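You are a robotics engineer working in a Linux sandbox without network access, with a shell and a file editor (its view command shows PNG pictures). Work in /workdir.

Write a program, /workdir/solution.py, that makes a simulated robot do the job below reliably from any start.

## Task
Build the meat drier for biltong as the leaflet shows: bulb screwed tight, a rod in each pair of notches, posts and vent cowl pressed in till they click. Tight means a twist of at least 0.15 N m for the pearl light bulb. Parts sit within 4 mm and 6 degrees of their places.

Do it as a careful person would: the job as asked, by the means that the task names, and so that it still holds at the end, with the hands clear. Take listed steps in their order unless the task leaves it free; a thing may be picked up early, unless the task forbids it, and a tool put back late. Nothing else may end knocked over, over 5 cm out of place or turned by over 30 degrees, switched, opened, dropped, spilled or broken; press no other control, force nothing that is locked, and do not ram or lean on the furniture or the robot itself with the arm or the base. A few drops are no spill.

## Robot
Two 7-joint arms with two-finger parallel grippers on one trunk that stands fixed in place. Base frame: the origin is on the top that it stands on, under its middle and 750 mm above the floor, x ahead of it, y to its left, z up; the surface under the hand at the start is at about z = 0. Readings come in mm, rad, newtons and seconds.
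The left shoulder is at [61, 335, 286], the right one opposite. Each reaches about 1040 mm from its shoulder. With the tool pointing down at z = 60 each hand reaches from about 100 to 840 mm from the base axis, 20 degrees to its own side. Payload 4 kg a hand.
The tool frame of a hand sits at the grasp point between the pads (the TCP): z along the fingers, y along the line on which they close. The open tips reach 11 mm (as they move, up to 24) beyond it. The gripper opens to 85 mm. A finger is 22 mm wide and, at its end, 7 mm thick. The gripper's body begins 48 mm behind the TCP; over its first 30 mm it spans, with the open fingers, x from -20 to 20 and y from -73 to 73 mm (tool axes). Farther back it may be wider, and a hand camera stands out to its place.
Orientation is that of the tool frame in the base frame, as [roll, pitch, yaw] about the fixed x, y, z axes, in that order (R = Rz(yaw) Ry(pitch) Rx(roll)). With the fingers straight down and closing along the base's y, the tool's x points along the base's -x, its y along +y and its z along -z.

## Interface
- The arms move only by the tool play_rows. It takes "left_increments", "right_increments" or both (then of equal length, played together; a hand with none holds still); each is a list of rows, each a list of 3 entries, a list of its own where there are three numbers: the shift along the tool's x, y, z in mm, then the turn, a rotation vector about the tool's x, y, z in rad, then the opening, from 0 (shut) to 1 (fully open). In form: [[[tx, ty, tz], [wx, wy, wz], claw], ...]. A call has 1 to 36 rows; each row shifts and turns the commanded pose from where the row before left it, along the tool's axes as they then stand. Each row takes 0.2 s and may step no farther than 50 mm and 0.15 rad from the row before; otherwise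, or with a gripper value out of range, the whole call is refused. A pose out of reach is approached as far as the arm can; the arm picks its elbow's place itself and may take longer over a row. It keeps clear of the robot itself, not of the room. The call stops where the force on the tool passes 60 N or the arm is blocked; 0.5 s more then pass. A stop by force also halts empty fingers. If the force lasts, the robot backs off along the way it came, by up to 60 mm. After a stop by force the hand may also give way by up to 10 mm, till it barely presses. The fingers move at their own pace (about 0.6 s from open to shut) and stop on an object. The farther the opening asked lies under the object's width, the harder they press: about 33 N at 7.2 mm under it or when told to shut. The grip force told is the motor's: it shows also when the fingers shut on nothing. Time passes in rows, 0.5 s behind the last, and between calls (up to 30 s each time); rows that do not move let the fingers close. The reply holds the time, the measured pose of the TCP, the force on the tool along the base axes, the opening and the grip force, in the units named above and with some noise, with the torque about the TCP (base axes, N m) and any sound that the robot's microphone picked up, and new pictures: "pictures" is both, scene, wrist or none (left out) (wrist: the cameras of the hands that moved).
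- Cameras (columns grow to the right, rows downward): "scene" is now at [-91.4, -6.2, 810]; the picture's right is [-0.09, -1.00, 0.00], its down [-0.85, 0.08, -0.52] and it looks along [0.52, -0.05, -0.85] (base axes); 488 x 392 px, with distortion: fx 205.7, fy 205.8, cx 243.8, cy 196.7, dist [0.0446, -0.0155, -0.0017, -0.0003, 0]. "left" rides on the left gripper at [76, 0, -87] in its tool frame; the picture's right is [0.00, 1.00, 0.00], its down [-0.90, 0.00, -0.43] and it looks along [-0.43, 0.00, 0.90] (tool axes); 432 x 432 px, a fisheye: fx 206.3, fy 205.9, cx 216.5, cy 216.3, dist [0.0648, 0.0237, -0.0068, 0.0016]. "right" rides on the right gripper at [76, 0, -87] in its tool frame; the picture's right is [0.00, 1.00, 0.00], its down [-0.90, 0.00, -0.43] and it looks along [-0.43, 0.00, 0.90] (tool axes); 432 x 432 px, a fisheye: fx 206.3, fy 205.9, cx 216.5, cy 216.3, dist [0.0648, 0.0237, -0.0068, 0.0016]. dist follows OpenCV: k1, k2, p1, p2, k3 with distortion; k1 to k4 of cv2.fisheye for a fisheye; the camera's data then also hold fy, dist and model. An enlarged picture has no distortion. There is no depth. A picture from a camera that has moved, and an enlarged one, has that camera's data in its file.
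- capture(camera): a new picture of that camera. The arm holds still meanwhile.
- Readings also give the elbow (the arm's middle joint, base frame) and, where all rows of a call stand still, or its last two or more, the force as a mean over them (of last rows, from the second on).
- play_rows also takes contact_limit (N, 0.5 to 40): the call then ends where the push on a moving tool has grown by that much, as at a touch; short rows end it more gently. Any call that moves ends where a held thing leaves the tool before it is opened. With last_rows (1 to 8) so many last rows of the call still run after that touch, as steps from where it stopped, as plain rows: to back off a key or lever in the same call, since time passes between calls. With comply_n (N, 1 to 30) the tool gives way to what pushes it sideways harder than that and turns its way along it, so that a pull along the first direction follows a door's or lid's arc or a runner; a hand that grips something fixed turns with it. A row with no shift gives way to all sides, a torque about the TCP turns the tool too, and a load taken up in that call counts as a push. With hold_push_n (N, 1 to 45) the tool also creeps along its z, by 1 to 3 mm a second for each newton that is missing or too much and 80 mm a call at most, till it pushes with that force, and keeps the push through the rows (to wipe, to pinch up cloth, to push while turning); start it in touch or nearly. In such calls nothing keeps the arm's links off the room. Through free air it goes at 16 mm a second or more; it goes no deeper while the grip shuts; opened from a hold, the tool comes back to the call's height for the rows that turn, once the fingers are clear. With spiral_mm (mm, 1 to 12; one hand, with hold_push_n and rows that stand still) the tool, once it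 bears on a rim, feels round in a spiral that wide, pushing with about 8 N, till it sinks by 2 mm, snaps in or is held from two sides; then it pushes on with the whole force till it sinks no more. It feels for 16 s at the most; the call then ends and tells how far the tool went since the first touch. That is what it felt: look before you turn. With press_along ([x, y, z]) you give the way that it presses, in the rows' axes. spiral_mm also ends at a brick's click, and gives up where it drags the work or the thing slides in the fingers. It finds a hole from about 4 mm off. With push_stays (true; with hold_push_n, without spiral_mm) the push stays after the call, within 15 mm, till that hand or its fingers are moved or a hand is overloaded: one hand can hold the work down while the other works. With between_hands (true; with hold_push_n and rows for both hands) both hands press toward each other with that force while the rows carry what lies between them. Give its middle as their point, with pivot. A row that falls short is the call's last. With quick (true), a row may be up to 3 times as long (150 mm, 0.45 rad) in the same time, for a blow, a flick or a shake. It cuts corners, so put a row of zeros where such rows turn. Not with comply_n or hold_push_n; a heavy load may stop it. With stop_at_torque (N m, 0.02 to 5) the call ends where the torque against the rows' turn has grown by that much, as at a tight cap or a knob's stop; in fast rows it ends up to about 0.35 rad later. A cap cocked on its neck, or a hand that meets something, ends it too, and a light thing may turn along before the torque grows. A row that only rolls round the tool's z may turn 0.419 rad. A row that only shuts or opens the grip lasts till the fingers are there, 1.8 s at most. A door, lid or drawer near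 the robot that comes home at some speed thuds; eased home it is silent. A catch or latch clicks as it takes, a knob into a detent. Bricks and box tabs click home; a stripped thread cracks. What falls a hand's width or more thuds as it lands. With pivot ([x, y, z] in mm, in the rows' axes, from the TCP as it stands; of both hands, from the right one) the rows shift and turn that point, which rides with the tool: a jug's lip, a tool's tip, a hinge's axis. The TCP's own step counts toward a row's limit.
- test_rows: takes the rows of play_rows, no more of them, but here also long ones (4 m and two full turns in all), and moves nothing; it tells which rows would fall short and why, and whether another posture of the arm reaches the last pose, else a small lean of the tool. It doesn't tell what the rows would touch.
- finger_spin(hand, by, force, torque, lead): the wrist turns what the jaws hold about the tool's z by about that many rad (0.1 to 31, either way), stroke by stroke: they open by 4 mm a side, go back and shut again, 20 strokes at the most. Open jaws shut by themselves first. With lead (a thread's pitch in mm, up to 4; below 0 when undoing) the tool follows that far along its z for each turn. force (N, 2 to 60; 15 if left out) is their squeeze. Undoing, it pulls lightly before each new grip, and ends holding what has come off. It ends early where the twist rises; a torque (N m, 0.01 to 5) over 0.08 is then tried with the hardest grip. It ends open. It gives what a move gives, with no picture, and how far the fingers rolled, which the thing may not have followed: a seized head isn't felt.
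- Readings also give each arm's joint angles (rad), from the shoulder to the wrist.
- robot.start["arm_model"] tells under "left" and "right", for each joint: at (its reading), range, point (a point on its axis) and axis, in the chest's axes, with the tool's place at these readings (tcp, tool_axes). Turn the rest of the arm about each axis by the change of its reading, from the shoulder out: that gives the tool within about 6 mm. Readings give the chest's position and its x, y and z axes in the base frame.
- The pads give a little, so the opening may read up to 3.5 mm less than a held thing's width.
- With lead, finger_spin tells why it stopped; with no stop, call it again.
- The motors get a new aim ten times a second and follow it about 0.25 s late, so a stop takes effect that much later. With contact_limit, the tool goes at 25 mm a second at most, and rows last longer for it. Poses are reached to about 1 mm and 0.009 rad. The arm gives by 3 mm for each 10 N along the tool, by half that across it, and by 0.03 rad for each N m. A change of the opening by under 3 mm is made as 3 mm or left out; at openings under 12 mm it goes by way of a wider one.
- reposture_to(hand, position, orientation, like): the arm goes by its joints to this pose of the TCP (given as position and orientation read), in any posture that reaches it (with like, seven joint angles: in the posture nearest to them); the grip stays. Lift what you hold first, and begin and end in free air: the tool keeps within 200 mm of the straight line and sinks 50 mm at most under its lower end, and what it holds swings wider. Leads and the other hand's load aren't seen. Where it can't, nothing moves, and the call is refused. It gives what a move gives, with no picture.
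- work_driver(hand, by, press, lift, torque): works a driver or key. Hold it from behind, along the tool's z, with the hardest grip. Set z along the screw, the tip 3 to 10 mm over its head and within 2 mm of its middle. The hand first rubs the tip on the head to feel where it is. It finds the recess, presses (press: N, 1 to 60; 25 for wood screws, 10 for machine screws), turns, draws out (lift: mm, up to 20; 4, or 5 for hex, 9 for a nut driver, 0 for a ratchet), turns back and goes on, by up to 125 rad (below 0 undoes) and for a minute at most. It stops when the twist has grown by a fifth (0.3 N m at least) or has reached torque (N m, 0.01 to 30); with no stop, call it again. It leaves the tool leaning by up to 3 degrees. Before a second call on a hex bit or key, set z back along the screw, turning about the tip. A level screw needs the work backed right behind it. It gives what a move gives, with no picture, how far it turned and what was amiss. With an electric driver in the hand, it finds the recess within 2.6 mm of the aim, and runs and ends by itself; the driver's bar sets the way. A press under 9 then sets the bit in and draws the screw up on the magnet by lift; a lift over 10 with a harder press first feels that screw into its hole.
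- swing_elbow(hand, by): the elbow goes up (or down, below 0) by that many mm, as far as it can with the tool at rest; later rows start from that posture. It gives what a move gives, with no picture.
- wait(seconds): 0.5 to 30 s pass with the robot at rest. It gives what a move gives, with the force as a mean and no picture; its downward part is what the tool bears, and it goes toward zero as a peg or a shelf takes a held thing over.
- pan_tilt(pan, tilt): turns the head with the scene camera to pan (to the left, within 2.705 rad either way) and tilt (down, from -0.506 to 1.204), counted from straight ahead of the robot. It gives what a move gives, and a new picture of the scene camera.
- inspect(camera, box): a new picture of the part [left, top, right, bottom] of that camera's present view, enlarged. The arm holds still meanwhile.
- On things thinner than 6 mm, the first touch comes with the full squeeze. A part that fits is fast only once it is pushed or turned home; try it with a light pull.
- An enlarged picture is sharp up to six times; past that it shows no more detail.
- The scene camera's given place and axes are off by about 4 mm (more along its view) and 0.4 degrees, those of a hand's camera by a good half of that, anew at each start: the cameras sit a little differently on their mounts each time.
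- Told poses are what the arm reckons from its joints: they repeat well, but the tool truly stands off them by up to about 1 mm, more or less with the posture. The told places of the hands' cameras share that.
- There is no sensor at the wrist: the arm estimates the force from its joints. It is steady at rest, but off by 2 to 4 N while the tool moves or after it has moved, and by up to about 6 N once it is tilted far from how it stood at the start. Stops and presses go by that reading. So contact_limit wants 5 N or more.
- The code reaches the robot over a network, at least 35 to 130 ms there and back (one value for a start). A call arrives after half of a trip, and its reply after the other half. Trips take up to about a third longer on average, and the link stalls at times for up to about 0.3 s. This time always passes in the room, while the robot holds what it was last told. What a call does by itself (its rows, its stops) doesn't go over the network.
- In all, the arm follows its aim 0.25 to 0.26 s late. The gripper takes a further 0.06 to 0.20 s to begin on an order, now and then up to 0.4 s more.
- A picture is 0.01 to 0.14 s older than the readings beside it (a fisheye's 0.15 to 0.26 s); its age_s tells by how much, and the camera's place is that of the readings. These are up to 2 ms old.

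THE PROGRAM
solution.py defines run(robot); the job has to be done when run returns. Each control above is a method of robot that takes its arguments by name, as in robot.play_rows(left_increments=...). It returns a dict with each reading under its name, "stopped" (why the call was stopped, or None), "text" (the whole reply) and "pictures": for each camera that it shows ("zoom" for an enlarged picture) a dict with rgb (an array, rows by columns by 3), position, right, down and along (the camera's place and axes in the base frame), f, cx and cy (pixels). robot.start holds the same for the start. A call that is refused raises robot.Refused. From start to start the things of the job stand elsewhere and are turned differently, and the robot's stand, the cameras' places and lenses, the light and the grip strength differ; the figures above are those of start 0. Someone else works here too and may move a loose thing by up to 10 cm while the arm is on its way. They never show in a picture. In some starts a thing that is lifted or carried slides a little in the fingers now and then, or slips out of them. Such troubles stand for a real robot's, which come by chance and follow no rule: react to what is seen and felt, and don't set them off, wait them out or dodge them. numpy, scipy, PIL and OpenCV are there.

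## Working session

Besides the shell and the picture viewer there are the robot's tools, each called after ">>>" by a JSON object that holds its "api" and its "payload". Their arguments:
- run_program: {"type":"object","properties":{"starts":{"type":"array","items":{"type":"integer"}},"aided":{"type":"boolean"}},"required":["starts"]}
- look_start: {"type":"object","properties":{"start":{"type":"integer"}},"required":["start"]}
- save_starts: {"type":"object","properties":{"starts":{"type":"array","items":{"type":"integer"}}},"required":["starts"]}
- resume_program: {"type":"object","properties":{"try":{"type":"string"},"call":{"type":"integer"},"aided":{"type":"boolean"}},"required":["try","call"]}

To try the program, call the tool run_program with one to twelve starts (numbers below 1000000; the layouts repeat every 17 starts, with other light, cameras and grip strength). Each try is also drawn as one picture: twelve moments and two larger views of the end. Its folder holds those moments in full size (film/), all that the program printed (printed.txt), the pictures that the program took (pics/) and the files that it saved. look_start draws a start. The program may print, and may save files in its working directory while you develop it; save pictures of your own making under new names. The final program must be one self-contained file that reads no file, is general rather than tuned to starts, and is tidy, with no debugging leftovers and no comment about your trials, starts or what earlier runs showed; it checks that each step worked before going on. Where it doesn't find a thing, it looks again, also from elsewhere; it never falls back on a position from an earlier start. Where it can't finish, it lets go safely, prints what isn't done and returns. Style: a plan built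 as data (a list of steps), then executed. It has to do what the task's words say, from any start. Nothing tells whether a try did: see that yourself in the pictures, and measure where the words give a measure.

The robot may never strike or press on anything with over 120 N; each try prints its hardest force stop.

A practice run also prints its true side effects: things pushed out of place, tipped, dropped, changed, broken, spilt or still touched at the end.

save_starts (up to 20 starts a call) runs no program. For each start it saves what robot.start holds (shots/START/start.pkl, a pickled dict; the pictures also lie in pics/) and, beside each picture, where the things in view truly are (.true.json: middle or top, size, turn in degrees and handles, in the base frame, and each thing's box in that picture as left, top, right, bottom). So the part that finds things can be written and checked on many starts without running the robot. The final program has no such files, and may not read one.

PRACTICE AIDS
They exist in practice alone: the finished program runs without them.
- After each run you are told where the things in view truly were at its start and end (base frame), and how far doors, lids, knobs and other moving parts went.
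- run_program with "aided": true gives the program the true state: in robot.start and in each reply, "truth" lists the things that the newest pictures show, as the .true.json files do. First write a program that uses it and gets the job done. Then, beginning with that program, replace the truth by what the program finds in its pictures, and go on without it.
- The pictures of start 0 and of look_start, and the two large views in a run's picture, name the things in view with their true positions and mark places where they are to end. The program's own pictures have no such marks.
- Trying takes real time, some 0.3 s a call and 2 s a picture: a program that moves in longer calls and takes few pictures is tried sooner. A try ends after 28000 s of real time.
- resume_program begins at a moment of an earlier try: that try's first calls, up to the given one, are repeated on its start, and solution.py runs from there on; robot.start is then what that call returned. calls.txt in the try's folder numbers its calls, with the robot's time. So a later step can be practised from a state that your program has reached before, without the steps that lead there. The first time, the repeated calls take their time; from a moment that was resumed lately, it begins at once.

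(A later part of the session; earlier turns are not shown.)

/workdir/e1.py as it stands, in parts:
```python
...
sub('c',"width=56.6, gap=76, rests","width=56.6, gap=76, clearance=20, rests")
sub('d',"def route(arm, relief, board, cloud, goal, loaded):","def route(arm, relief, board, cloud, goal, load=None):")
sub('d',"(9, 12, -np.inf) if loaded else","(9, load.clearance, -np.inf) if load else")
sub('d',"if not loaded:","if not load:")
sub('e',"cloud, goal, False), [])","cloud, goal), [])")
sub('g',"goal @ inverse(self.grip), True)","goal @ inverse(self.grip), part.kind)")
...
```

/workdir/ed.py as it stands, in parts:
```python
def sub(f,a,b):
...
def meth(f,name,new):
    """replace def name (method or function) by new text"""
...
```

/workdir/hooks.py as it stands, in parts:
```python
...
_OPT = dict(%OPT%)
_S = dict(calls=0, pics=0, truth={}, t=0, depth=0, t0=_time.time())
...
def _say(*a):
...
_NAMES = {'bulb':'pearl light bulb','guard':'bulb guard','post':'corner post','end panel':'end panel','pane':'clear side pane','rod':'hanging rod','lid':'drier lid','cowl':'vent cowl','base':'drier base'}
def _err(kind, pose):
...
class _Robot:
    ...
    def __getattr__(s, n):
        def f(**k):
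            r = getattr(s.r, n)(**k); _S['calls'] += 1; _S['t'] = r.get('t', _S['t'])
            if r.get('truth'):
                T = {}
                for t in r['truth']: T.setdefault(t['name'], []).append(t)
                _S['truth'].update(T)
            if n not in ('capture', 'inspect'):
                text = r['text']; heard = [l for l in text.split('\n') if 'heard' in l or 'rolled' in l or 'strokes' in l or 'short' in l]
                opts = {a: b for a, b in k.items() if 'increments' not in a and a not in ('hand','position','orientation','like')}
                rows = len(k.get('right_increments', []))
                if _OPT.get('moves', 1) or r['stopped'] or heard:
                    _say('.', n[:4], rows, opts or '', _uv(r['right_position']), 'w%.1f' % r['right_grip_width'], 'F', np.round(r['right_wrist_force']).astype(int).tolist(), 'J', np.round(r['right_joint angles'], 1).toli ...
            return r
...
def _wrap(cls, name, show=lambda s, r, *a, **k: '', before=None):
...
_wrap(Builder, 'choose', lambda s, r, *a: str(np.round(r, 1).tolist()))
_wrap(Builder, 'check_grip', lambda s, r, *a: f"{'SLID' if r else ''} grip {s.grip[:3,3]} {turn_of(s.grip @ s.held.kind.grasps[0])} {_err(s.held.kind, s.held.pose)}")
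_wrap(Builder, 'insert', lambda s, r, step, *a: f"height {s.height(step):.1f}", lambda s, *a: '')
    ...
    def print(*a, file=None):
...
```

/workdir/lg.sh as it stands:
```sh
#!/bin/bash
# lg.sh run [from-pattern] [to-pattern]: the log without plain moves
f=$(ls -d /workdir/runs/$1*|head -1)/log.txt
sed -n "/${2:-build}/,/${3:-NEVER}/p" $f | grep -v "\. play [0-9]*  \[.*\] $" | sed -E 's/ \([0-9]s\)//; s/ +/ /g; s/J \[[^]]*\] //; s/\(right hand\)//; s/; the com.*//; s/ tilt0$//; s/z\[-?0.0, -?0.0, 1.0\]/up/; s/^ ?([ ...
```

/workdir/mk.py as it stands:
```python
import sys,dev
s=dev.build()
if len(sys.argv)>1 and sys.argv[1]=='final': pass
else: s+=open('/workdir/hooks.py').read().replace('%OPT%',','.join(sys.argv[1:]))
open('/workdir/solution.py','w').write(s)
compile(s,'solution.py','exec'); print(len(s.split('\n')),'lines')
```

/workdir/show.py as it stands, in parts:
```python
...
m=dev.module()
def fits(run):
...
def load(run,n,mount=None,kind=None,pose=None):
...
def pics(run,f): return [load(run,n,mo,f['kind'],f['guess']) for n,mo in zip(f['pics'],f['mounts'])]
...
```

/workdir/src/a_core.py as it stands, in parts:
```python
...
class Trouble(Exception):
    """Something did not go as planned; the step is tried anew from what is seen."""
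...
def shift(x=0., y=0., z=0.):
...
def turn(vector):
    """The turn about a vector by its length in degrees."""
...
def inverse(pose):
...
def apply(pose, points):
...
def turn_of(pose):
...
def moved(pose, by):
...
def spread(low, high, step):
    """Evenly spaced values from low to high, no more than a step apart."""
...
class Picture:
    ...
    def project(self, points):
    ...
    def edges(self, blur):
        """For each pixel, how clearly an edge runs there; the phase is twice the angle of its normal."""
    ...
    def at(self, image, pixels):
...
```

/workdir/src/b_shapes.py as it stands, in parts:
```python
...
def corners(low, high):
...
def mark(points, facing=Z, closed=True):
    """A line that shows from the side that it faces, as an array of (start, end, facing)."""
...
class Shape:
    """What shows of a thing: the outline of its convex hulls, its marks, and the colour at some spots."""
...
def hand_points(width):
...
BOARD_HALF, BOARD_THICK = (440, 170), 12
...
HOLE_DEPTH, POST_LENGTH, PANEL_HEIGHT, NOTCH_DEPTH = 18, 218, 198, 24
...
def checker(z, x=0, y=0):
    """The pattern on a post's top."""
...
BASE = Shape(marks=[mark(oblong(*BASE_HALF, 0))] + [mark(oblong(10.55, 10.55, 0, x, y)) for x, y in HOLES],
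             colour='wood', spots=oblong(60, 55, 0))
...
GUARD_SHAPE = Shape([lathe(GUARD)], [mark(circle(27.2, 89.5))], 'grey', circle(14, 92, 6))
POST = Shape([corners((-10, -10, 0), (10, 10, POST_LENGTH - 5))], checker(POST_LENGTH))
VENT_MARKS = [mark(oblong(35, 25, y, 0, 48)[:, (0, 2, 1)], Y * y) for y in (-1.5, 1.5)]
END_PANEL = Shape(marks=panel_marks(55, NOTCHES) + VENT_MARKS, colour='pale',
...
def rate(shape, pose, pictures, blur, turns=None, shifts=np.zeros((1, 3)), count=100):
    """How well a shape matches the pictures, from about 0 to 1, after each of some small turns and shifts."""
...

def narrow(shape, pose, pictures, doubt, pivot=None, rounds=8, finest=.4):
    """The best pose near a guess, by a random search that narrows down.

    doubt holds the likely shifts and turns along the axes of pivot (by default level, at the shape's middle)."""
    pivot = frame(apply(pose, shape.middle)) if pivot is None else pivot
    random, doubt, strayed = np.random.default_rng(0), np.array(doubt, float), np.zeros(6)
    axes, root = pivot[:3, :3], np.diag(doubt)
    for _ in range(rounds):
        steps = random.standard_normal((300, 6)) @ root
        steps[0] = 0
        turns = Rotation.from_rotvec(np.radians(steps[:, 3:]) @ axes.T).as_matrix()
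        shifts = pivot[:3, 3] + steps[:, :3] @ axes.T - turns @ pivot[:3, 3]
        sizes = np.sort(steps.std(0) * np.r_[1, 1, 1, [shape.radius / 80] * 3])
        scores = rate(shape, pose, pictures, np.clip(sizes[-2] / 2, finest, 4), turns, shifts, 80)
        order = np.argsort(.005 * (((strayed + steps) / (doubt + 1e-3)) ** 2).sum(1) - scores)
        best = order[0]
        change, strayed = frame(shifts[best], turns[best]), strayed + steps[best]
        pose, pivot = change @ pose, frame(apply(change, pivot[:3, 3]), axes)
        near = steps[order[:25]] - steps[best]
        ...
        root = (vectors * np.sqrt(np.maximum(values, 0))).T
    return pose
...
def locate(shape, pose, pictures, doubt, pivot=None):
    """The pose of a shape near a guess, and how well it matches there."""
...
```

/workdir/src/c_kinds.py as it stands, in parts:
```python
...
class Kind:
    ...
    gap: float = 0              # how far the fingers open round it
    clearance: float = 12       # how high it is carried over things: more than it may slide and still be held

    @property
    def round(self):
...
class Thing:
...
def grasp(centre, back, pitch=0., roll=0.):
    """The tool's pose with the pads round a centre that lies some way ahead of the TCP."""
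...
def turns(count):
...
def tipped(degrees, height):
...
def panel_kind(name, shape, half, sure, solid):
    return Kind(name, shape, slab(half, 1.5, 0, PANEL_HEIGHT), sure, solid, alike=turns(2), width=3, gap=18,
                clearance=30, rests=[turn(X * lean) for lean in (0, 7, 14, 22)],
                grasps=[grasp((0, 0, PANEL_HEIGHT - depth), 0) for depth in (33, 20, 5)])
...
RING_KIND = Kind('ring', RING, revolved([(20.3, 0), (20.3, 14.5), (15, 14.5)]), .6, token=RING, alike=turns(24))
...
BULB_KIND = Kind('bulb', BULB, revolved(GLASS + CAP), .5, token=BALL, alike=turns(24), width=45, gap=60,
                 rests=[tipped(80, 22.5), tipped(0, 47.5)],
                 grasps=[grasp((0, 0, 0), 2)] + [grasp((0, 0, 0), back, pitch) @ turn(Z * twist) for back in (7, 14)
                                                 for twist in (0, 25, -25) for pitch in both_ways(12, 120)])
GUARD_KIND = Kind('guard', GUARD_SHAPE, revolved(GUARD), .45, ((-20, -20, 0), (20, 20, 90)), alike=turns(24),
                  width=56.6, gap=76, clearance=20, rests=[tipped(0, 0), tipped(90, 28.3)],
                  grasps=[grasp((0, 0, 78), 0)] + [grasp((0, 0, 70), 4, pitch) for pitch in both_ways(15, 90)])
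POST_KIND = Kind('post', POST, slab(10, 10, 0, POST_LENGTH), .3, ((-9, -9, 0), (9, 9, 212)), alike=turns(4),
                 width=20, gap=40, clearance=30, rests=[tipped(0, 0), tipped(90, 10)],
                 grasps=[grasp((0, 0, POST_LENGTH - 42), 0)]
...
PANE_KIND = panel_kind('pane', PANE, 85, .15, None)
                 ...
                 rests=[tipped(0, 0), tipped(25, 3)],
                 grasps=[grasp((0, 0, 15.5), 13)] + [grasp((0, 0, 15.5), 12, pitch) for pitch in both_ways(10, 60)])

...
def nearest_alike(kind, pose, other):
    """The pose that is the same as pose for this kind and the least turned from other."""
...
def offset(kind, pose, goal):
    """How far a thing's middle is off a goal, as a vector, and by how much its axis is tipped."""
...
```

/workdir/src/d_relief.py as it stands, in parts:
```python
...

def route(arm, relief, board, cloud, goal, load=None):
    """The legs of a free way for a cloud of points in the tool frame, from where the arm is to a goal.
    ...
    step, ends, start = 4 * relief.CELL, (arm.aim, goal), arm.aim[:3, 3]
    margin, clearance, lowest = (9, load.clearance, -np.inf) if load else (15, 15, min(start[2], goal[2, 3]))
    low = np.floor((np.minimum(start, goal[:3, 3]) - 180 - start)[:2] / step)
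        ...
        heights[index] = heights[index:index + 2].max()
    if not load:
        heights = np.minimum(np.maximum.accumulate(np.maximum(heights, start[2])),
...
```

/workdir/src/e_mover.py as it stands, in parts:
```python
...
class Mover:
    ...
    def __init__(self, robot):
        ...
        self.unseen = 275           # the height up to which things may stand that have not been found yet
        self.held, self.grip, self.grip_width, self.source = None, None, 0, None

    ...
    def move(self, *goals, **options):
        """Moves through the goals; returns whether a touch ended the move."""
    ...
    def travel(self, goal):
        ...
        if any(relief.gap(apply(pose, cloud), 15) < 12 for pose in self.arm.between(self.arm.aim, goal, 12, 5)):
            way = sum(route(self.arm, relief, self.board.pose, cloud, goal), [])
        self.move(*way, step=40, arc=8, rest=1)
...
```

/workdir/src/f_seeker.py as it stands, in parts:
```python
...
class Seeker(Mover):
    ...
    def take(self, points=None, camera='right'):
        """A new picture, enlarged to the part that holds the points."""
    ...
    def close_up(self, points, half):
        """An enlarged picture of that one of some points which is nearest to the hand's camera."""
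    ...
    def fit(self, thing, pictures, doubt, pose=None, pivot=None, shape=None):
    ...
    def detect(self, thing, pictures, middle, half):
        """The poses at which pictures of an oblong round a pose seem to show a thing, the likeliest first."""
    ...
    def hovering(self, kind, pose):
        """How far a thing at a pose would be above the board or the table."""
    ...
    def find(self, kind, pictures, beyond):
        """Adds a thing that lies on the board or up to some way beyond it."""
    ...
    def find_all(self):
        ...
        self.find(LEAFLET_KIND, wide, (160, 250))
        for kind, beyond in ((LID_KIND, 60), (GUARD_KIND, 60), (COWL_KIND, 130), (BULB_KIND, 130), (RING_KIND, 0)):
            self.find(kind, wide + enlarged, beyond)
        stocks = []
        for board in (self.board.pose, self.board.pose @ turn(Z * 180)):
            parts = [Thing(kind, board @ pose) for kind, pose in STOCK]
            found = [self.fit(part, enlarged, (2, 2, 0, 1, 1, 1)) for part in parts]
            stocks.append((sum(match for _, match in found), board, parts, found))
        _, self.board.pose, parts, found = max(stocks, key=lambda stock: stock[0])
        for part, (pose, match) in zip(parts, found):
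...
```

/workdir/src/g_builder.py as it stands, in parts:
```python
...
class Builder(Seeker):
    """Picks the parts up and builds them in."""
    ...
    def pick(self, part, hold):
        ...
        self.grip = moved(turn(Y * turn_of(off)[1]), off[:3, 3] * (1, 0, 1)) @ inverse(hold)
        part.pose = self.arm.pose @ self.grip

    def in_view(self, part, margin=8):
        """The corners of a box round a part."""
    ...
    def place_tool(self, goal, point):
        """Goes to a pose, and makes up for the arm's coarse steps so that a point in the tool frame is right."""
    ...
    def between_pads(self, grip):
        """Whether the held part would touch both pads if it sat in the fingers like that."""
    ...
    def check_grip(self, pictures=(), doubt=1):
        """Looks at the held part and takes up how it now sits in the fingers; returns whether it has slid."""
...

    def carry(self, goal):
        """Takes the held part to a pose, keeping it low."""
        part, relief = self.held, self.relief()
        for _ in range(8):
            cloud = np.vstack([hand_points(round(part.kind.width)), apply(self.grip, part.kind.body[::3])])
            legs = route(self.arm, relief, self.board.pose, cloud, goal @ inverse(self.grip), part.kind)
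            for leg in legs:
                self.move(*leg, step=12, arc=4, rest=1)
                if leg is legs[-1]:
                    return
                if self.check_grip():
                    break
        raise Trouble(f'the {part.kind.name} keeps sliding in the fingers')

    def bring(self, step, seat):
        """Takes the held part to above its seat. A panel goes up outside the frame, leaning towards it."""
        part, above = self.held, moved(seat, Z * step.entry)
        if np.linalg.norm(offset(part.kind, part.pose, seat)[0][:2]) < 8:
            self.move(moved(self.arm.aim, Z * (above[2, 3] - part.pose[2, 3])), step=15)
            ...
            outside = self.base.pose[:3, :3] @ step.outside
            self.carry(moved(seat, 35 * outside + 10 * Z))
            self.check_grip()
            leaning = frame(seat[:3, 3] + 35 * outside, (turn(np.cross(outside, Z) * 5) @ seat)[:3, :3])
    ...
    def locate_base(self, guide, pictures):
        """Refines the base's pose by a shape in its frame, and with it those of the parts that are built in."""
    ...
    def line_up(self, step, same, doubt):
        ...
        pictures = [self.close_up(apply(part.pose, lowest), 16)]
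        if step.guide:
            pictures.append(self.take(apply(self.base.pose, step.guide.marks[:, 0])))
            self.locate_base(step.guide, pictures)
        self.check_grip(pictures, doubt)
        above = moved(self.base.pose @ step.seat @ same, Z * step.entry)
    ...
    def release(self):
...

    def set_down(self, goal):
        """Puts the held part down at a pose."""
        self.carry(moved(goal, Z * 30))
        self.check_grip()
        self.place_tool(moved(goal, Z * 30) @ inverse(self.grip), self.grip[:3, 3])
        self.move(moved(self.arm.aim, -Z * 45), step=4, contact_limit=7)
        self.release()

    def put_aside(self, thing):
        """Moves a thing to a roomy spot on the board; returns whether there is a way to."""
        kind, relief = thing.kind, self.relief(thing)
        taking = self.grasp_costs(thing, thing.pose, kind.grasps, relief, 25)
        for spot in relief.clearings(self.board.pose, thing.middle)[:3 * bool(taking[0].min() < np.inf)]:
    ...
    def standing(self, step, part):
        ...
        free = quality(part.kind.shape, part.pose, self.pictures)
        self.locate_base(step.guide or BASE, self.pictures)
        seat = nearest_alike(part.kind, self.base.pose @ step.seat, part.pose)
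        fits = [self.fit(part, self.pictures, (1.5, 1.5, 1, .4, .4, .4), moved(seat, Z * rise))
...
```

```bash
cd /workdir && sed -n 66,84p src/b_shapes.py && cat > e2.py <<'E'
from ed import *
# low carrying for all
sub('c',"    clearance: float = 12       # how high it is carried over things: more than it may slide and still be held\n","")
sub('c',"clearance=30, rests=[turn","rests=[turn")
sub('c',"gap=40, clearance=30,","gap=40,")
sub('c',"gap=76, clearance=20,","gap=76,")
sub('d',"goal, load=None):","goal, loaded):")
sub('d',"(9, load.clearance, -np.inf) if load else","(9, 13, -np.inf) if loaded else")
sub('d',"if not load:","if not loaded:")
sub('e',"cloud, goal), [])","cloud, goal, False), [])")
sub('c',"grasps=[grasp((0, 0, 15.5), 13)] +","grasps=[grasp((0, 0, 15.5), 17)] +")
sub('b',"checker(POST_LENGTH))\n","checker(POST_LENGTH), 'pale',\n             Z * spread(30, 190, 20)[:, None])\n")
sub('b','''def narrow(''','''def evidence(shape, pose, pictures):
    """How much speaks for a shape being at the height of a pose, by those of its edges that tell heights apart."""
    total = 0
    for picture in pictures:
        sample = shape.sample(picture, pose, 300)
        if sample is not None:
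            points, normals, length = apply(pose, sample[0]), *sample[1:]
            pixels, scale = picture.project(points), picture.scale(apply(pose, sample[0]).mean(0))
            shifts = ((picture.project(points + Z) - pixels) * normals).sum(1) / scale
            match = (picture.at(picture.edges(.5 * scale), pixels) * (normals @ (1, -1j)) ** 2).real
            total += (np.minimum((shifts / .4) ** 2, 1) * (match - .15)).mean() * length
    return total


def narrow(''')
meth('g','check_grip','''
    def look_at_grip(self, pictures=(), doubt=1):
        """How the held part now sits in the fingers, as the cameras show it."""
        part, tool, shape = self.held, self.arm.pose, self.held.kind.shape
        pictures = [*pictures, self.take(self.in_view(part)), self.take(self.in_view(part, 25), 'scene')]
        if part.kind is PANE_KIND:
            pictures.append(self.close_up(apply(part.pose, part.kind.body), 11))
        pivot, roll = tool @ shift(0, 0, 8), 2 if part.kind is BULB_KIND else .2
        tilt = min(15, 30000 / shape.radius ** 2)
        near = np.array([.7 * doubt, .4, doubt, roll, tilt * doubt / 5, roll])
        pose, match = self.fit(part, pictures, near, pivot=pivot)
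        drops = -Z * np.arange(4, 50)[:, None]
        dropped = moved(part.pose, drops[rate(shape, part.pose, pictures, .8, shifts=drops).argmax()])
        for guess, wide, gain in ((dropped, near, .04), (moved(part.pose, -Z * 8), (2, .4, 8, roll, tilt, roll), .08)):
            other, better = self.fit(part, pictures, wide, guess, pivot)
            if better > match + gain and self.between_pads(inverse(tool) @ other):
                pose, match = other, better
        return inverse(tool) @ pose if match > part.kind.sure / 2 else self.grip

    def take_up(self, grip):
        self.grip, self.held.pose = grip, self.arm.pose @ grip

    def has_slid(self):
        """Looks at the held part; if it has slid in the fingers, takes up how it now sits."""
        grip, body = self.look_at_grip(), self.held.kind.body
        slid = np.linalg.norm(apply(grip, body) - apply(self.grip, body), axis=1).max() > 6
        if slid:
            self.take_up(grip)
        return slid

    def is_over(self, pose):
        return np.linalg.norm(offset(self.held.kind, self.held.pose, pose)[0][:2]) < 8
''')
meth('g','carry','''
    def carry(self, goal):
        """Takes the held part to a pose, low and slowly, and looks at it on the way."""
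        part, relief = self.held, self.relief()
        for _ in range(8):
            cloud = np.vstack([hand_points(round(part.kind.width)), apply(self.grip, part.kind.body[::3])])
            legs = route(self.arm, relief, self.board.pose, cloud, goal @ inverse(self.grip), True)
            for leg in legs:
                touched = self.move(*leg, step=20, arc=6, rest=1, contact_limit=10)
                if leg is legs[-1] and not touched:
                    return
                if self.has_slid() or touched:
                    break
            if self.is_over(self.source) and self.grip[2, 3] > self.first_grip[2, 3] + 10:
                break
        raise Trouble(f'the {part.kind.name} has slid in the fingers')
''')
sub('g',"""        part.pose = self.arm.pose @ self.grip

    def in_view""","""        self.first_grip, part.pose = self.grip, self.arm.pose @ self.grip

    def in_view""")
sub('e',"self.held, self.grip, self.grip_width, self.source = None, None, 0, None","self.held, self.grip, self.first_grip, self.grip_width, self.source = None, None, None, 0, None")
sub('g',"if np.linalg.norm(offset(part.kind, part.pose, seat)[0][:2]) < 8:","if self.is_over(seat):")
sub('g',"""10 * Z))
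            self.check_grip()""","""10 * Z))
            self.has_slid()""")
sub('g',"            if self.check_grip():\n                self.move(moved(leaning","            if self.has_slid():\n                self.move(moved(leaning")
sub('g',"        self.check_grip(pictures, doubt)","        self.take_up(self.look_at_grip(pictures, doubt))")
meth('g','set_down','''
    def set_down(self, goal):
        """Puts the held part down at a pose."""
        if not self.is_over(goal):
            self.carry(moved(goal, Z * 30))
            self.take_up(self.look_at_grip())
        height = offset(self.held.kind, self.held.pose, goal)[0][2]
        goal = nearest_alike(self.held.kind, goal, self.held.pose)
        self.place_tool(moved(goal, Z * height) @ inverse(self.grip), self.grip[:3, 3])
        self.move(moved(self.arm.aim, -Z * (height + 15)), step=4, contact_limit=7)
        self.release()
''')
sub('g',"        self.locate_base(step.guide or BASE, self.pictures)\n","        if step.guide:\n            self.locate_base(step.guide, self.pictures)\n")
sub('hooks.py',"""_wrap(Builder, 'check_grip', lambda s, r, *a: f"{'SLID' if r else ''} grip {s.grip[:3,3]} {turn_of(s.grip @ s.held.kind.grasps[0])} {_err(s.held.kind, s.held.pose)}")""",
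"""def _looked(s, r, pictures=(), doubt=1):
    b = s.held.kind.body; d = np.linalg.norm(apply(r, b) - apply(s.grip, b), axis=1).max()
    _pickle.dump(dict(call=_S['calls'], kind=s.held.kind.name, tool=s.arm.pose, old=s.grip, new=r, width=s.arm.width, fit=_S['fits'] - 1, doubt=doubt, truth=_S['truth'].get(_NAMES[s.held.kind.name])), open('looks.pkl', 'ab'))
    return f"check_grip {'SLID' if d > 6 else ''} grip {r[:3,3]} {turn_of(r @ s.held.kind.grasps[0])} {_err(s.held.kind, s.arm.pose @ r)}"
_wrap(Builder, 'look_at_grip', _looked)
_init = Builder.__init__
def _keep(s, robot): _S['builder'] = s; _init(s, robot)
Builder.__init__ = _keep
_dice = np.random.default_rng(int(_time.time()))
def _fault(k):
    b = _S.get('builder'); rows = k.get('right_increments')
    if not (_OPT.get('faults') and b and b.held and rows and len(rows) > 1 and 'hold_push_n' not in k): return
    if b.held.kind.name not in _OPT.get('on', b.held.kind.name) or b.hovering(b.held.kind, b.held.pose) > 70: return
    if np.linalg.norm(np.sum([r[0] for r in rows], 0)) < 10 or rows[0][0][2] > 1.5 and abs(rows[0][0][0]) < .5: return
    if _dice.random() < _OPT['faults']:
        i = _dice.integers(len(rows) - 1); rows[i][2] = (b.held.kind.width + 1.5) / 85
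        _say('FAULT in row', i, 'of', len(rows))""")
sub('hooks.py',"            r = getattr(s.r, n)(**k);","            _fault(k)\n            r = getattr(s.r, n)(**k);")
E
python3 e2.py && python3 mk.py faults=.3 "on='post, end panel, pane'"
```

```text
        rims = [hull[cv2.convexHull(flat(hull), returnPoints=False)[:, 0]] for hull in self.hulls]
        for rim in rims:
            cut = pieces(rim, np.roll(rim, -1, 0))
            for other in (flat(r) for r in rims if r is not rim):
                cut = cut[[cv2.pointPolygonTest(other, p, False) < 0 for p in flat(cut.mean(1)).tolist()]]
            shown.append(cut)
        return np.concatenate(shown)

    def sample(self, picture, pose, count):
        """Points spread evenly along the edges in a picture, their normals there, and the length shown in px."""
        cut = self.lines(apply(inverse(pose), picture.eye))
        cut = cut[picture.shows(apply(pose, cut.mean(1)))]
        run = np.diff(picture.project(apply(pose, cut)), axis=1)[:, 0]
        length = np.linalg.norm(run, axis=1)
        total = length.sum()
        if total < 12:
            return None
        along = (np.arange(count) + .5) * total / count
1659 lines
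```

>>> {"api": "run_program", "payload": {"starts": [0,7,13,15], "aided": true}}

```text
start 0: the program ran to its end; ended at 115 s after 75 calls; force stops 0; side effects: none; picture: runs/027_start0/film.png
truly, at the start (base frame, mm): bulb guard middle [598.0, -371.0, 59.0], turned 135.0 degrees; end panel middle [285.0, 19.0, 111.0], turned 135.0 degrees; clear side pane middle [203.0, 101.0, 111.0], turned 135.0 degrees; end panel middle [246.0, 58.0, 111.0], turned 135.0 degrees; clear side pane middle [161.0, 143.0, 111.0], turned 135.0 degrees; hanging rod middle [527.0, -52.0, 28.0], turned 135.0 degrees; hanging rod middle [557.0, -22.0, 28.0], turned 135.0 degrees; hanging rod middle [587.0, 7.0, 28.0], turned 135.0 degrees; drier lid middle [775.0, -280.0, 29.0], turned 153.0 degrees; pearl light bulb middle [527.0, -314.0, 47.0], turned 135.0 degrees; corner post middle [410.0, 156.0, 121.0], turned 135.0 degrees; corner post middle [370.0, 195.0, 121.0], turned 135.0 degrees; corner post middle [331.0, 235.0, 121.0], turned 135.0 degrees; corner post middle [291.0, 274.0, 121.0], turned 135.0 degrees; vent cowl middle [699.0, -482.0, 28.0], turned 77.0 degrees; meat drier leaflet middle [421.0, -469.0, 133.0], turned 127.0 degrees
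truly, at the end (base frame, mm): bulb guard middle [598.0, -371.0, 59.0], turned 135.0 degrees; end panel middle [285.0, 19.0, 111.0], turned 135.0 degrees; clear side pane middle [203.0, 101.0, 111.0], turned 135.0 degrees; end panel middle [246.0, 58.0, 111.0], turned 135.0 degrees; clear side pane middle [161.0, 143.0, 111.0], turned 135.0 degrees; hanging rod middle [527.0, -52.0, 28.0], turned 135.0 degrees; hanging rod middle [557.0, -22.0, 28.0], turned 135.0 degrees; hanging rod middle [587.0, 7.0, 28.0], turned 135.0 degrees; drier lid middle [775.0, -280.0, 29.0], turned 153.0 degrees; pearl light bulb middle [527.0, -314.0, 47.0], turned 135.0 degrees; corner post middle [410.0, 156.0, 121.0], turned 135.0 degrees; corner post middle [370.0, 195.0, 121.0], turned 135.0 degrees; corner post middle [331.0, 235.0, 121.0], turned 135.0 degrees; corner post middle [291.0, 274.0, 121.0], turned 135.0 degrees; vent cowl middle [699.0, -482.0, 28.0], turned 77.0 degrees
Stopped, because the ring is nowhere to be seen. Not done: screw in the bulb; set the guard over the bulb; press in post 1; press in post 2; press in post 3; press in post 4; slide in end panel 1; slide in end panel 2; slide in clear pane 1; slide in clear pane 2; lay rod 1 in its notches; lay rod 2 in its notches; lay rod 3 in its notches; set the lid on the posts; press in the vent cowl
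real 208s cpu 67s calls 75 pics 51

start 7: the program ran to its end; ended at 514 s after 298 calls; force stops 0; side effects: none; picture: runs/027_start7/film.png
truly, at the start (base frame, mm): bulb guard middle [614.0, -359.0, 59.0], turned -66.0 degrees; end panel middle [285.0, 19.0, 111.0], turned 135.0 degrees; clear side pane middle [203.0, 101.0, 111.0], turned 135.0 degrees; end panel middle [246.0, 58.0, 111.0], turned 135.0 degrees; clear side pane middle [161.0, 143.0, 111.0], turned 135.0 degrees; hanging rod middle [527.0, -52.0, 28.0], turned 135.0 degrees; hanging rod middle [557.0, -22.0, 28.0], turned 135.0 degrees; hanging rod middle [587.0, 7.0, 28.0], turned 135.0 degrees; drier lid middle [732.0, -272.0, 29.0], turned 135.0 degrees; pearl light bulb middle [527.0, -314.0, 47.0], turned 135.0 degrees; corner post middle [410.0, 156.0, 121.0], turned 135.0 degrees; corner post middle [370.0, 195.0, 121.0], turned 135.0 degrees; corner post middle [331.0, 235.0, 121.0], turned 135.0 degrees; corner post middle [291.0, 274.0, 121.0], turned 135.0 degrees; vent cowl middle [691.0, -464.0, 28.0], turned -1.0 degrees; meat drier leaflet middle [424.0, -454.0, 133.0], turned 133.0 degrees
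truly, at the end (base frame, mm): bulb guard middle [439.0, -141.0, 87.0], turned -64.0 degrees; end panel middle [285.0, 19.0, 111.0], turned 135.0 degrees; clear side pane middle [203.0, 101.0, 111.0], turned 135.0 degrees; end panel middle [246.0, 58.0, 111.0], turned 135.0 degrees; clear side pane middle [161.0, 143.0, 111.0], turned 135.0 degrees; hanging rod middle [527.0, -52.0, 28.0], turned 135.0 degrees; hanging rod middle [557.0, -22.0, 28.0], turned 135.0 degrees; hanging rod middle [587.0, 7.0, 28.0], turned 135.0 degrees; drier lid middle [732.0, -272.0, 29.0], turned 135.0 degrees; pearl light bulb middle [438.0, -141.0, 83.0], turned 136.0 degrees; corner post middle [410.0, 156.0, 121.0], turned 135.0 degrees; corner post middle [370.0, 195.0, 121.0], turned 135.0 degrees; corner post middle [331.0, 235.0, 121.0], turned 135.0 degrees; corner post middle [291.0, 274.0, 121.0], turned 135.0 degrees; vent cowl middle [691.0, -464.0, 28.0], turned -1.0 degrees; drier base middle [438.0, -141.0, 40.0], turned 135.0 degrees
press in post 1: the hand has no room at the post
press in post 1: the hand has no room at the post
press in post 1: the hand has no room at the post
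press in post 1: the hand has no room at the post
press in post 1: the hand has no room at the post
press in post 1: the hand has no room at the post
press in post 1: the hand has no room at the post
press in post 1: the hand has no room at the post
press in post 1: the hand has no room at the post
Stopped, because the post could not be built in. Not done: press in post 1; press in post 2; press in post 3; press in post 4; slide in end panel 1; slide in end panel 2; slide in clear pane 1; slide in clear pane 2; lay rod 1 in its notches; lay rod 2 in its notches; lay rod 3 in its notches; set the lid on the posts; press in the vent cowl
real 622s cpu 149s calls 298 pics 153

start 13: the program ran to its end; ended at 114 s after 75 calls; force stops 0; side effects: none; picture: runs/027_start13/film.png
truly, at the start (base frame, mm): bulb guard middle [613.0, -407.0, 59.0], turned 142.0 degrees; end panel middle [285.0, 19.0, 111.0], turned 135.0 degrees; clear side pane middle [203.0, 101.0, 111.0], turned 135.0 degrees; end panel middle [246.0, 58.0, 111.0], turned 135.0 degrees; clear side pane middle [161.0, 143.0, 111.0], turned 135.0 degrees; hanging rod middle [527.0, -52.0, 28.0], turned 135.0 degrees; hanging rod middle [557.0, -23.0, 28.0], turned 135.0 degrees; hanging rod middle [587.0, 7.0, 28.0], turned 135.0 degrees; drier lid middle [704.0, -260.0, 29.0], turned -28.0 degrees; pearl light bulb middle [527.0, -315.0, 47.0], turned 135.0 degrees; corner post middle [410.0, 156.0, 121.0], turned 135.0 degrees; corner post middle [371.0, 195.0, 121.0], turned 135.0 degrees; corner post middle [331.0, 235.0, 121.0], turned 135.0 degrees; corner post middle [291.0, 274.0, 121.0], turned 135.0 degrees; vent cowl middle [767.0, -464.0, 16.0], turned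 -57.0 degrees; drier board middle [484.0, -95.0, 18.0], turned 135.0 degrees
truly, at the end (base frame, mm): bulb guard middle [613.0, -407.0, 59.0], turned 142.0 degrees; end panel middle [285.0, 19.0, 111.0], turned 135.0 degrees; clear side pane middle [203.0, 101.0, 111.0], turned 135.0 degrees; end panel middle [246.0, 58.0, 111.0], turned 135.0 degrees; clear side pane middle [161.0, 143.0, 111.0], turned 135.0 degrees; hanging rod middle [527.0, -52.0, 28.0], turned 135.0 degrees; hanging rod middle [557.0, -23.0, 28.0], turned 135.0 degrees; hanging rod middle [587.0, 7.0, 28.0], turned 135.0 degrees; drier lid middle [704.0, -260.0, 29.0], turned -28.0 degrees; pearl light bulb middle [527.0, -315.0, 47.0], turned 135.0 degrees; corner post middle [410.0, 156.0, 121.0], turned 135.0 degrees; corner post middle [371.0, 195.0, 121.0], turned 135.0 degrees; corner post middle [331.0, 235.0, 121.0], turned 135.0 degrees; corner post middle [291.0, 274.0, 121.0], turned 135.0 degrees; vent cowl middle [767.0, -464.0, 16.0], turned -57.0 degrees; khaki shorts middle [-81.0, 165.0, 34.0], its own corners (two of the hem, then the upper outer ends) [[-56.0, 125.0, 1.0], [29.0, 223.0, 1.0], [-45.0, 296.0, 6.0], [-168.0, 210.0, 2.0]], the middle of its top edge [-42.0, 233.0, 1.0], 18% lying open
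Stopped, because the ring is nowhere to be seen. Not done: screw in the bulb; set the guard over the bulb; press in post 1; press in post 2; press in post 3; press in post 4; slide in end panel 1; slide in end panel 2; slide in clear pane 1; slide in clear pane 2; lay rod 1 in its notches; lay rod 2 in its notches; lay rod 3 in its notches; set the lid on the posts; press in the vent cowl
real 212s cpu 68s calls 75 pics 51

start 15: the program ran to its end; ended at 437 s after 203 calls; force stops 0; side effects: none; picture: runs/027_start15/film.png
truly, at the start (base frame, mm): bulb guard middle [587.0, -359.0, 59.0], turned 55.0 degrees; end panel middle [285.0, 19.0, 111.0], turned 135.0 degrees; clear side pane middle [203.0, 101.0, 111.0], turned 135.0 degrees; end panel middle [246.0, 58.0, 111.0], turned 135.0 degrees; clear side pane middle [161.0, 143.0, 111.0], turned 135.0 degrees; hanging rod middle [527.0, -52.0, 28.0], turned 135.0 degrees; hanging rod middle [557.0, -22.0, 28.0], turned 135.0 degrees; hanging rod middle [587.0, 7.0, 28.0], turned 135.0 degrees; drier lid middle [757.0, -226.0, 29.0], turned -36.0 degrees; pearl light bulb middle [654.0, -438.0, 31.0], turned -154.0 degrees; corner post middle [410.0, 156.0, 121.0], turned 135.0 degrees; corner post middle [370.0, 195.0, 121.0], turned 135.0 degrees; corner post middle [331.0, 235.0, 121.0], turned 135.0 degrees; corner post middle [291.0, 274.0, 121.0], turned 135.0 degrees; vent cowl middle [752.0, -473.0, 22.0], turned 139.0 degrees; meat drier leaflet middle [418.0, -460.0, 133.0], turned 131.0 degrees
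truly, at the end (base frame, mm): bulb guard middle [438.0, -139.0, 87.0], turned 51.0 degrees; end panel middle [285.0, 19.0, 111.0], turned 135.0 degrees; clear side pane middle [203.0, 101.0, 111.0], turned 135.0 degrees; end panel middle [246.0, 58.0, 111.0], turned 135.0 degrees; clear side pane middle [161.0, 143.0, 111.0], turned 135.0 degrees; hanging rod middle [527.0, -52.0, 28.0], turned 135.0 degrees; hanging rod middle [557.0, -22.0, 28.0], turned 135.0 degrees; hanging rod middle [587.0, 7.0, 28.0], turned 135.0 degrees; drier lid middle [757.0, -226.0, 29.0], turned -36.0 degrees; pearl light bulb middle [438.0, -139.0, 83.0], turned -103.0 degrees; corner post middle [410.0, 156.0, 121.0], turned 135.0 degrees; corner post middle [370.0, 195.0, 121.0], turned 135.0 degrees; corner post middle [331.0, 235.0, 121.0], turned 135.0 degrees; corner post middle [291.0, 274.0, 121.0], turned 135.0 degrees; vent cowl middle [752.0, -473.0, 22.0], turned 139.0 degrees; drier base middle [438.0, -139.0, 40.0], turned 132.0 degrees
press in post 1: the hand has no room at the post
press in post 1: the hand has no room at the post
press in post 1: the hand has no room at the post
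press in post 1: the hand has no room at the post
press in post 1: the hand has no room at the post
press in post 1: the hand has no room at the post
press in post 1: the hand has no room at the post
press in post 1: the hand has no room at the post
press in post 1: the hand has no room at the post
Stopped, because the post could not be built in. Not done: press in post 1; press in post 2; press in post 3; press in post 4; slide in end panel 1; slide in end panel 2; slide in clear pane 1; slide in clear pane 2; lay rod 1 in its notches; lay rod 2 in its notches; lay rod 3 in its notches; set the lid on the posts; press in the vent cowl
real 504s cpu 128s calls 203 pics 96
```

```bash
cd /workdir && grep -E "RING|BULB" runs/027_start0/log.txt | cut -c1-140 | head -8; ./lg.sh 027_start15 "= 2 " | head -12; grep POST runs/027_start15/log.txt | head -8 | cut -c1-130
```

```text
  35   54.3   < fit #23 BULB q0.35 [-282.   130.    36.7] z[-0.67, 0.72, 0.17] h-220.6 ERR[-88.8  -4.  -12.4] tilt0 (0s)
  35   54.3   < fit #24 BULB q0.28 [ 0.9 60.1 81.9] z[0.7, -0.71, 0.09] h-14.4 ERR[177.1 -56.   33.8] tilt0 (0s)
  35   54.3   < fit #25 BULB q0.80 [-184.6  125.8   60. ] z[-0.02, 0.02, 1.0] h-134.0 ERR[0.6 0.5 0.5] tilt0 (0s)
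  35   54.3   < fit #26 BULB q0.56 [-281.7  125.4   59.7] z[-0.06, -0.02, 1.0] h-133.8 ERR[-96.1   0.7   0.3] tilt0 (0s)
  35   54.3   < fit #27 BULB q0.38 [  0.9  57.9 109.7] z[0.04, -0.16, 0.99] h-136.1 ERR[185.2 -65.2  50.3] tilt0 (0s)
  35   54.3   < fit #28 RING q0.46 [-436.9  120.6   11.9] z[0.0, 0.0, 1.0] h-135.9  (0s)
  35   54.3   < fit #29 RING q0.22 [-249.9  -21.5   13.1] z[-0.0, 0.0, 1.0] h-135.6  (0s)
  35   54.3   < fit #30 RING q0.54 [-333.9  -75.7   13.2] z[0.0, 0.0, 1.0] h-137.7  (0s)
126 > build ==================== 2 press in post 1 real 335s
130 < fit #100 POST q0.22 [ 236.7 -122.2 12.4] z[-0.03, -0.01, 1.0] h1.2 ERR[3.6 1.5 0.4]
130 > seek post
136 < fit #101 POST q0.15 [ 78.2 -154.4 10.1] z[-0.0, -0.01, 1.0] h-202.3 ERR[-152.4 -31.3 -1.9]
136 < fit #102 POST q0.19 [ 38.9 -123.5 10.5] z[-0.04, -0.03, 1.0] h-294.1 ERR[-196. -2.6 -1.7]
136 < fit #103 POST q0.12 [248.9 54.7 11.7] z[-0.0, -0.01, 1.0] h-308.0 ERR[ 18.5 178.6 -0.3]
136 < fit #104 POST q0.14 [ 104.5 -128.2 12.1] z[0.05, -0.01, 1.0] h-179.1 ERR[-120.7 -4.2 -0. ]
136 < fit #105 POST q0.20 [275.1 15.1 28.1] z[-0.01, 0.03, 1.0] h-226.1 ERR[-11.6 142. 16.1]
136 < fit #106 POST q0.48 [ 99.5 -157.6 16.2] z[-1.0, 0.01, 0.01] h-99.3 ERR[-239.7 -32.5 -103.5]
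136 < fit #107 POST q0.40 [ 61.5 -157.2 18.6] z[-1.0, -0.04, 0.04] h-154.8 ERR[-277.5 -37.5 -98. ]
136 < fit #108 POST q0.41 [ 145.7 -157.7 15.4] z[-1.0, 0.01, 0.03] h-143.8 ERR[-193.5 -32.4 -102.2]
136 < fit #109 POST q0.38 [ 190.2 -156.8 13.3] z[-1.0, -0.01, 0.03] h-126.8 ERR[-149. -33.5 -104.9]
  35   50.0  < fit #29 POST q0.28 [ 231.1 -124.4   12. ] z[-0.0, 0.0, 1.0] h-0.1 ERR[ 0.8  0.6 -0. ] tilt0 (0s)
  35   50.0  < fit #30 POST q0.26 [ 287.2 -123.6   12. ] z[-0.0, -0.0, 1.0] h0.2 ERR[ 0.9 -0.  -0. ] tilt0 (0s)
  35   50.0  < fit #31 POST q0.17 [ 342.8 -127.    12. ] z[0.0, 0.01, 1.0] h-0.4 ERR[ 0.9 -0.9 -0. ] tilt0 (0s)
  35   50.0  < fit #32 POST q0.20 [ 399.7 -126.5   12. ] z[-0.0, 0.01, 1.0] h-0.1 ERR[ 1.6 -1.2  0. ] tilt0 (0s)
  35   50.0  < fit #40 POST q-0.03 [-227.2  124.4   12. ] z[-0.0, 0.01, 1.0] h-180.4 ERR[-457.5  249.5    0. ] tilt0 (0s)
  35   50.0  < fit #41 POST q0.10 [-284.6  120.1   12. ] z[0.0, 0.01, 1.0] h-179.9 ERR[-514.5  246.    -0. ] tilt0 (0s)
  35   50.0  < fit #42 POST q0.17 [-348.8  121.6   12. ] z[0.02, -0.0, 1.0] h-179.8 ERR[-576.8  246.2   -0. ] tilt0 (0s)
  35   50.0  < fit #43 POST q0.05 [-394.9  124.1   12. ] z[-0.0, 0.01, 1.0] h-179.5 ERR[-625.4  250.1    0. ] tilt0 (0s)
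```

```bash
cd /workdir && cat > t11.py <<'E'
from show import *
import glob
G=[m.mark([(a,10,30),(a,10,205)],m.Y,closed=False) for a in (-2,2)]
G=[g@t[:3,:3].T for g in G for t in m.turns(4)]
hull=[m.corners((-10,-10,0),(10,10,213))]
V={'plain':m.Shape(hull,m.checker(218)),'groove':m.Shape(hull,m.checker(218)+G)}
for run in sorted(glob.glob('runs/02[67]_start*')):
    F=fits(run); out=[]
    idx=[i for i,f in enumerate(F) if f['shape']=='POST' and len(f['pics'])==2 and f['pivot'] is None]
    up=[i for i in idx if F[i]['pose'][2,2]>.9][:2]; ly=[i for i in idx if F[i]['pose'][2,2]<.5][:2]
    for i in up+ly:
        f=F[i]; P=pics(run,f); p=P[0]
        sp=m.apply(f['pose'],[(a,b,z) for a in (-7,7) for b in (-7,7) for z in range(40,200,20)])
        c=p.at(p.rgb,p.project(sp))+4; bd=p.rgb[::8,::8].reshape(-1,3)+4
        qs=[m.locate(s,f['pose'],P,(2,2,1,1,1,2))[1] for s in V.values()]
        out.append(f"{'U' if i in up else 'L'}{i} {qs[0]:.2f}/{qs[1]:.2f} rb{np.median(np.log(c[:,0]/c[:,2])):.2f} g{np.median(c[:,1]):.0f} board{np.percentile(np.log(bd[:,0]/bd[:,2]),15):.2f}")
    print(run[5:],' | '.join(out))
E
python3 t11.py
```

```text
026_start10 U130 0.52/0.59 rb0.11 g59 board-0.09 | U142 0.54/0.68 rb0.10 g68 board-0.10
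026_start2 U97 0.52/0.58 rb-0.12 g56 board-0.23 | U109 0.59/0.73 rb0.47 g64 board-0.25 | L148 0.70/0.60 rb-0.24 g76 board-0.23 | L149 0.65/0.56 rb-0.25 g78 board-0.23
026_start4 U111 0.41/0.50 rb0.00 g46 board-0.18 | U123 0.55/0.69 rb0.48 g53 board-0.22
026_start5 U111 0.52/0.59 rb0.03 g44 board-0.13 | U123 0.52/0.68 rb0.55 g54 board-0.17
027_start0 
027_start13 
027_start15 U100 0.49/0.58 rb0.09 g54 board-0.14 | L111 0.63/0.47 rb-0.17 g71 board-0.16 | L112 0.63/0.46 rb-0.16 g70 board-0.16
027_start7 U124 0.56/0.63 rb0.13 g50 board-0.09 | L135 0.64/0.53 rb-0.11 g89 board-0.10 | L136 0.58/0.50 rb-0.12 g89 board-0.10
```

```bash
cd /workdir && cat > e3.py <<'E'
from ed import *
sub('b',"""POST = Shape([corners((-10, -10, 0), (10, 10, POST_LENGTH - 5))], checker(POST_LENGTH), 'pale',
             Z * spread(30, 190, 20)[:, None])
""","""GROOVES = [mark([(x, 10, 30), (x, 10, 205)], Y, False) @ turn(Z * yaw)[:3, :3] for x in (-2, 2) for yaw in (0, 90, 180, 270)]
POST = Shape([corners((-10, -10, 0), (10, 10, POST_LENGTH - 5))], checker(POST_LENGTH) + GROOVES)
""")
sub('c',"gap=40, rests=[tipped(0, 0), tipped(90, 10)]","gap=40, rests=[tipped(0, 0), tipped(10, 2), tipped(20, 3), tipped(90, 10)]")
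sub('f',""", (BULB_KIND, 130), (RING_KIND, 0)):
            self.find(kind, wide + enlarged, beyond)
""","""):
            self.find(kind, wide + enlarged, beyond)
        bulb, ring = self.find(BULB_KIND, wide + enlarged, 130), Thing(RING_KIND, self.board.pose)
        under_bulb = [shift(*bulb.pose[:2, 3], BOARD_THICK)] if bulb.pose[2, 2] > .9 else []
        for ring.pose in (under_bulb or self.detect(ring, wide + enlarged, self.board.pose, BOARD_HALF))[:1]:
            self.things.append(ring)
""")
E
python3 e3.py && python3 mk.py faults=.3 "on='post, end panel, pane'"
```

```text
1663 lines
```

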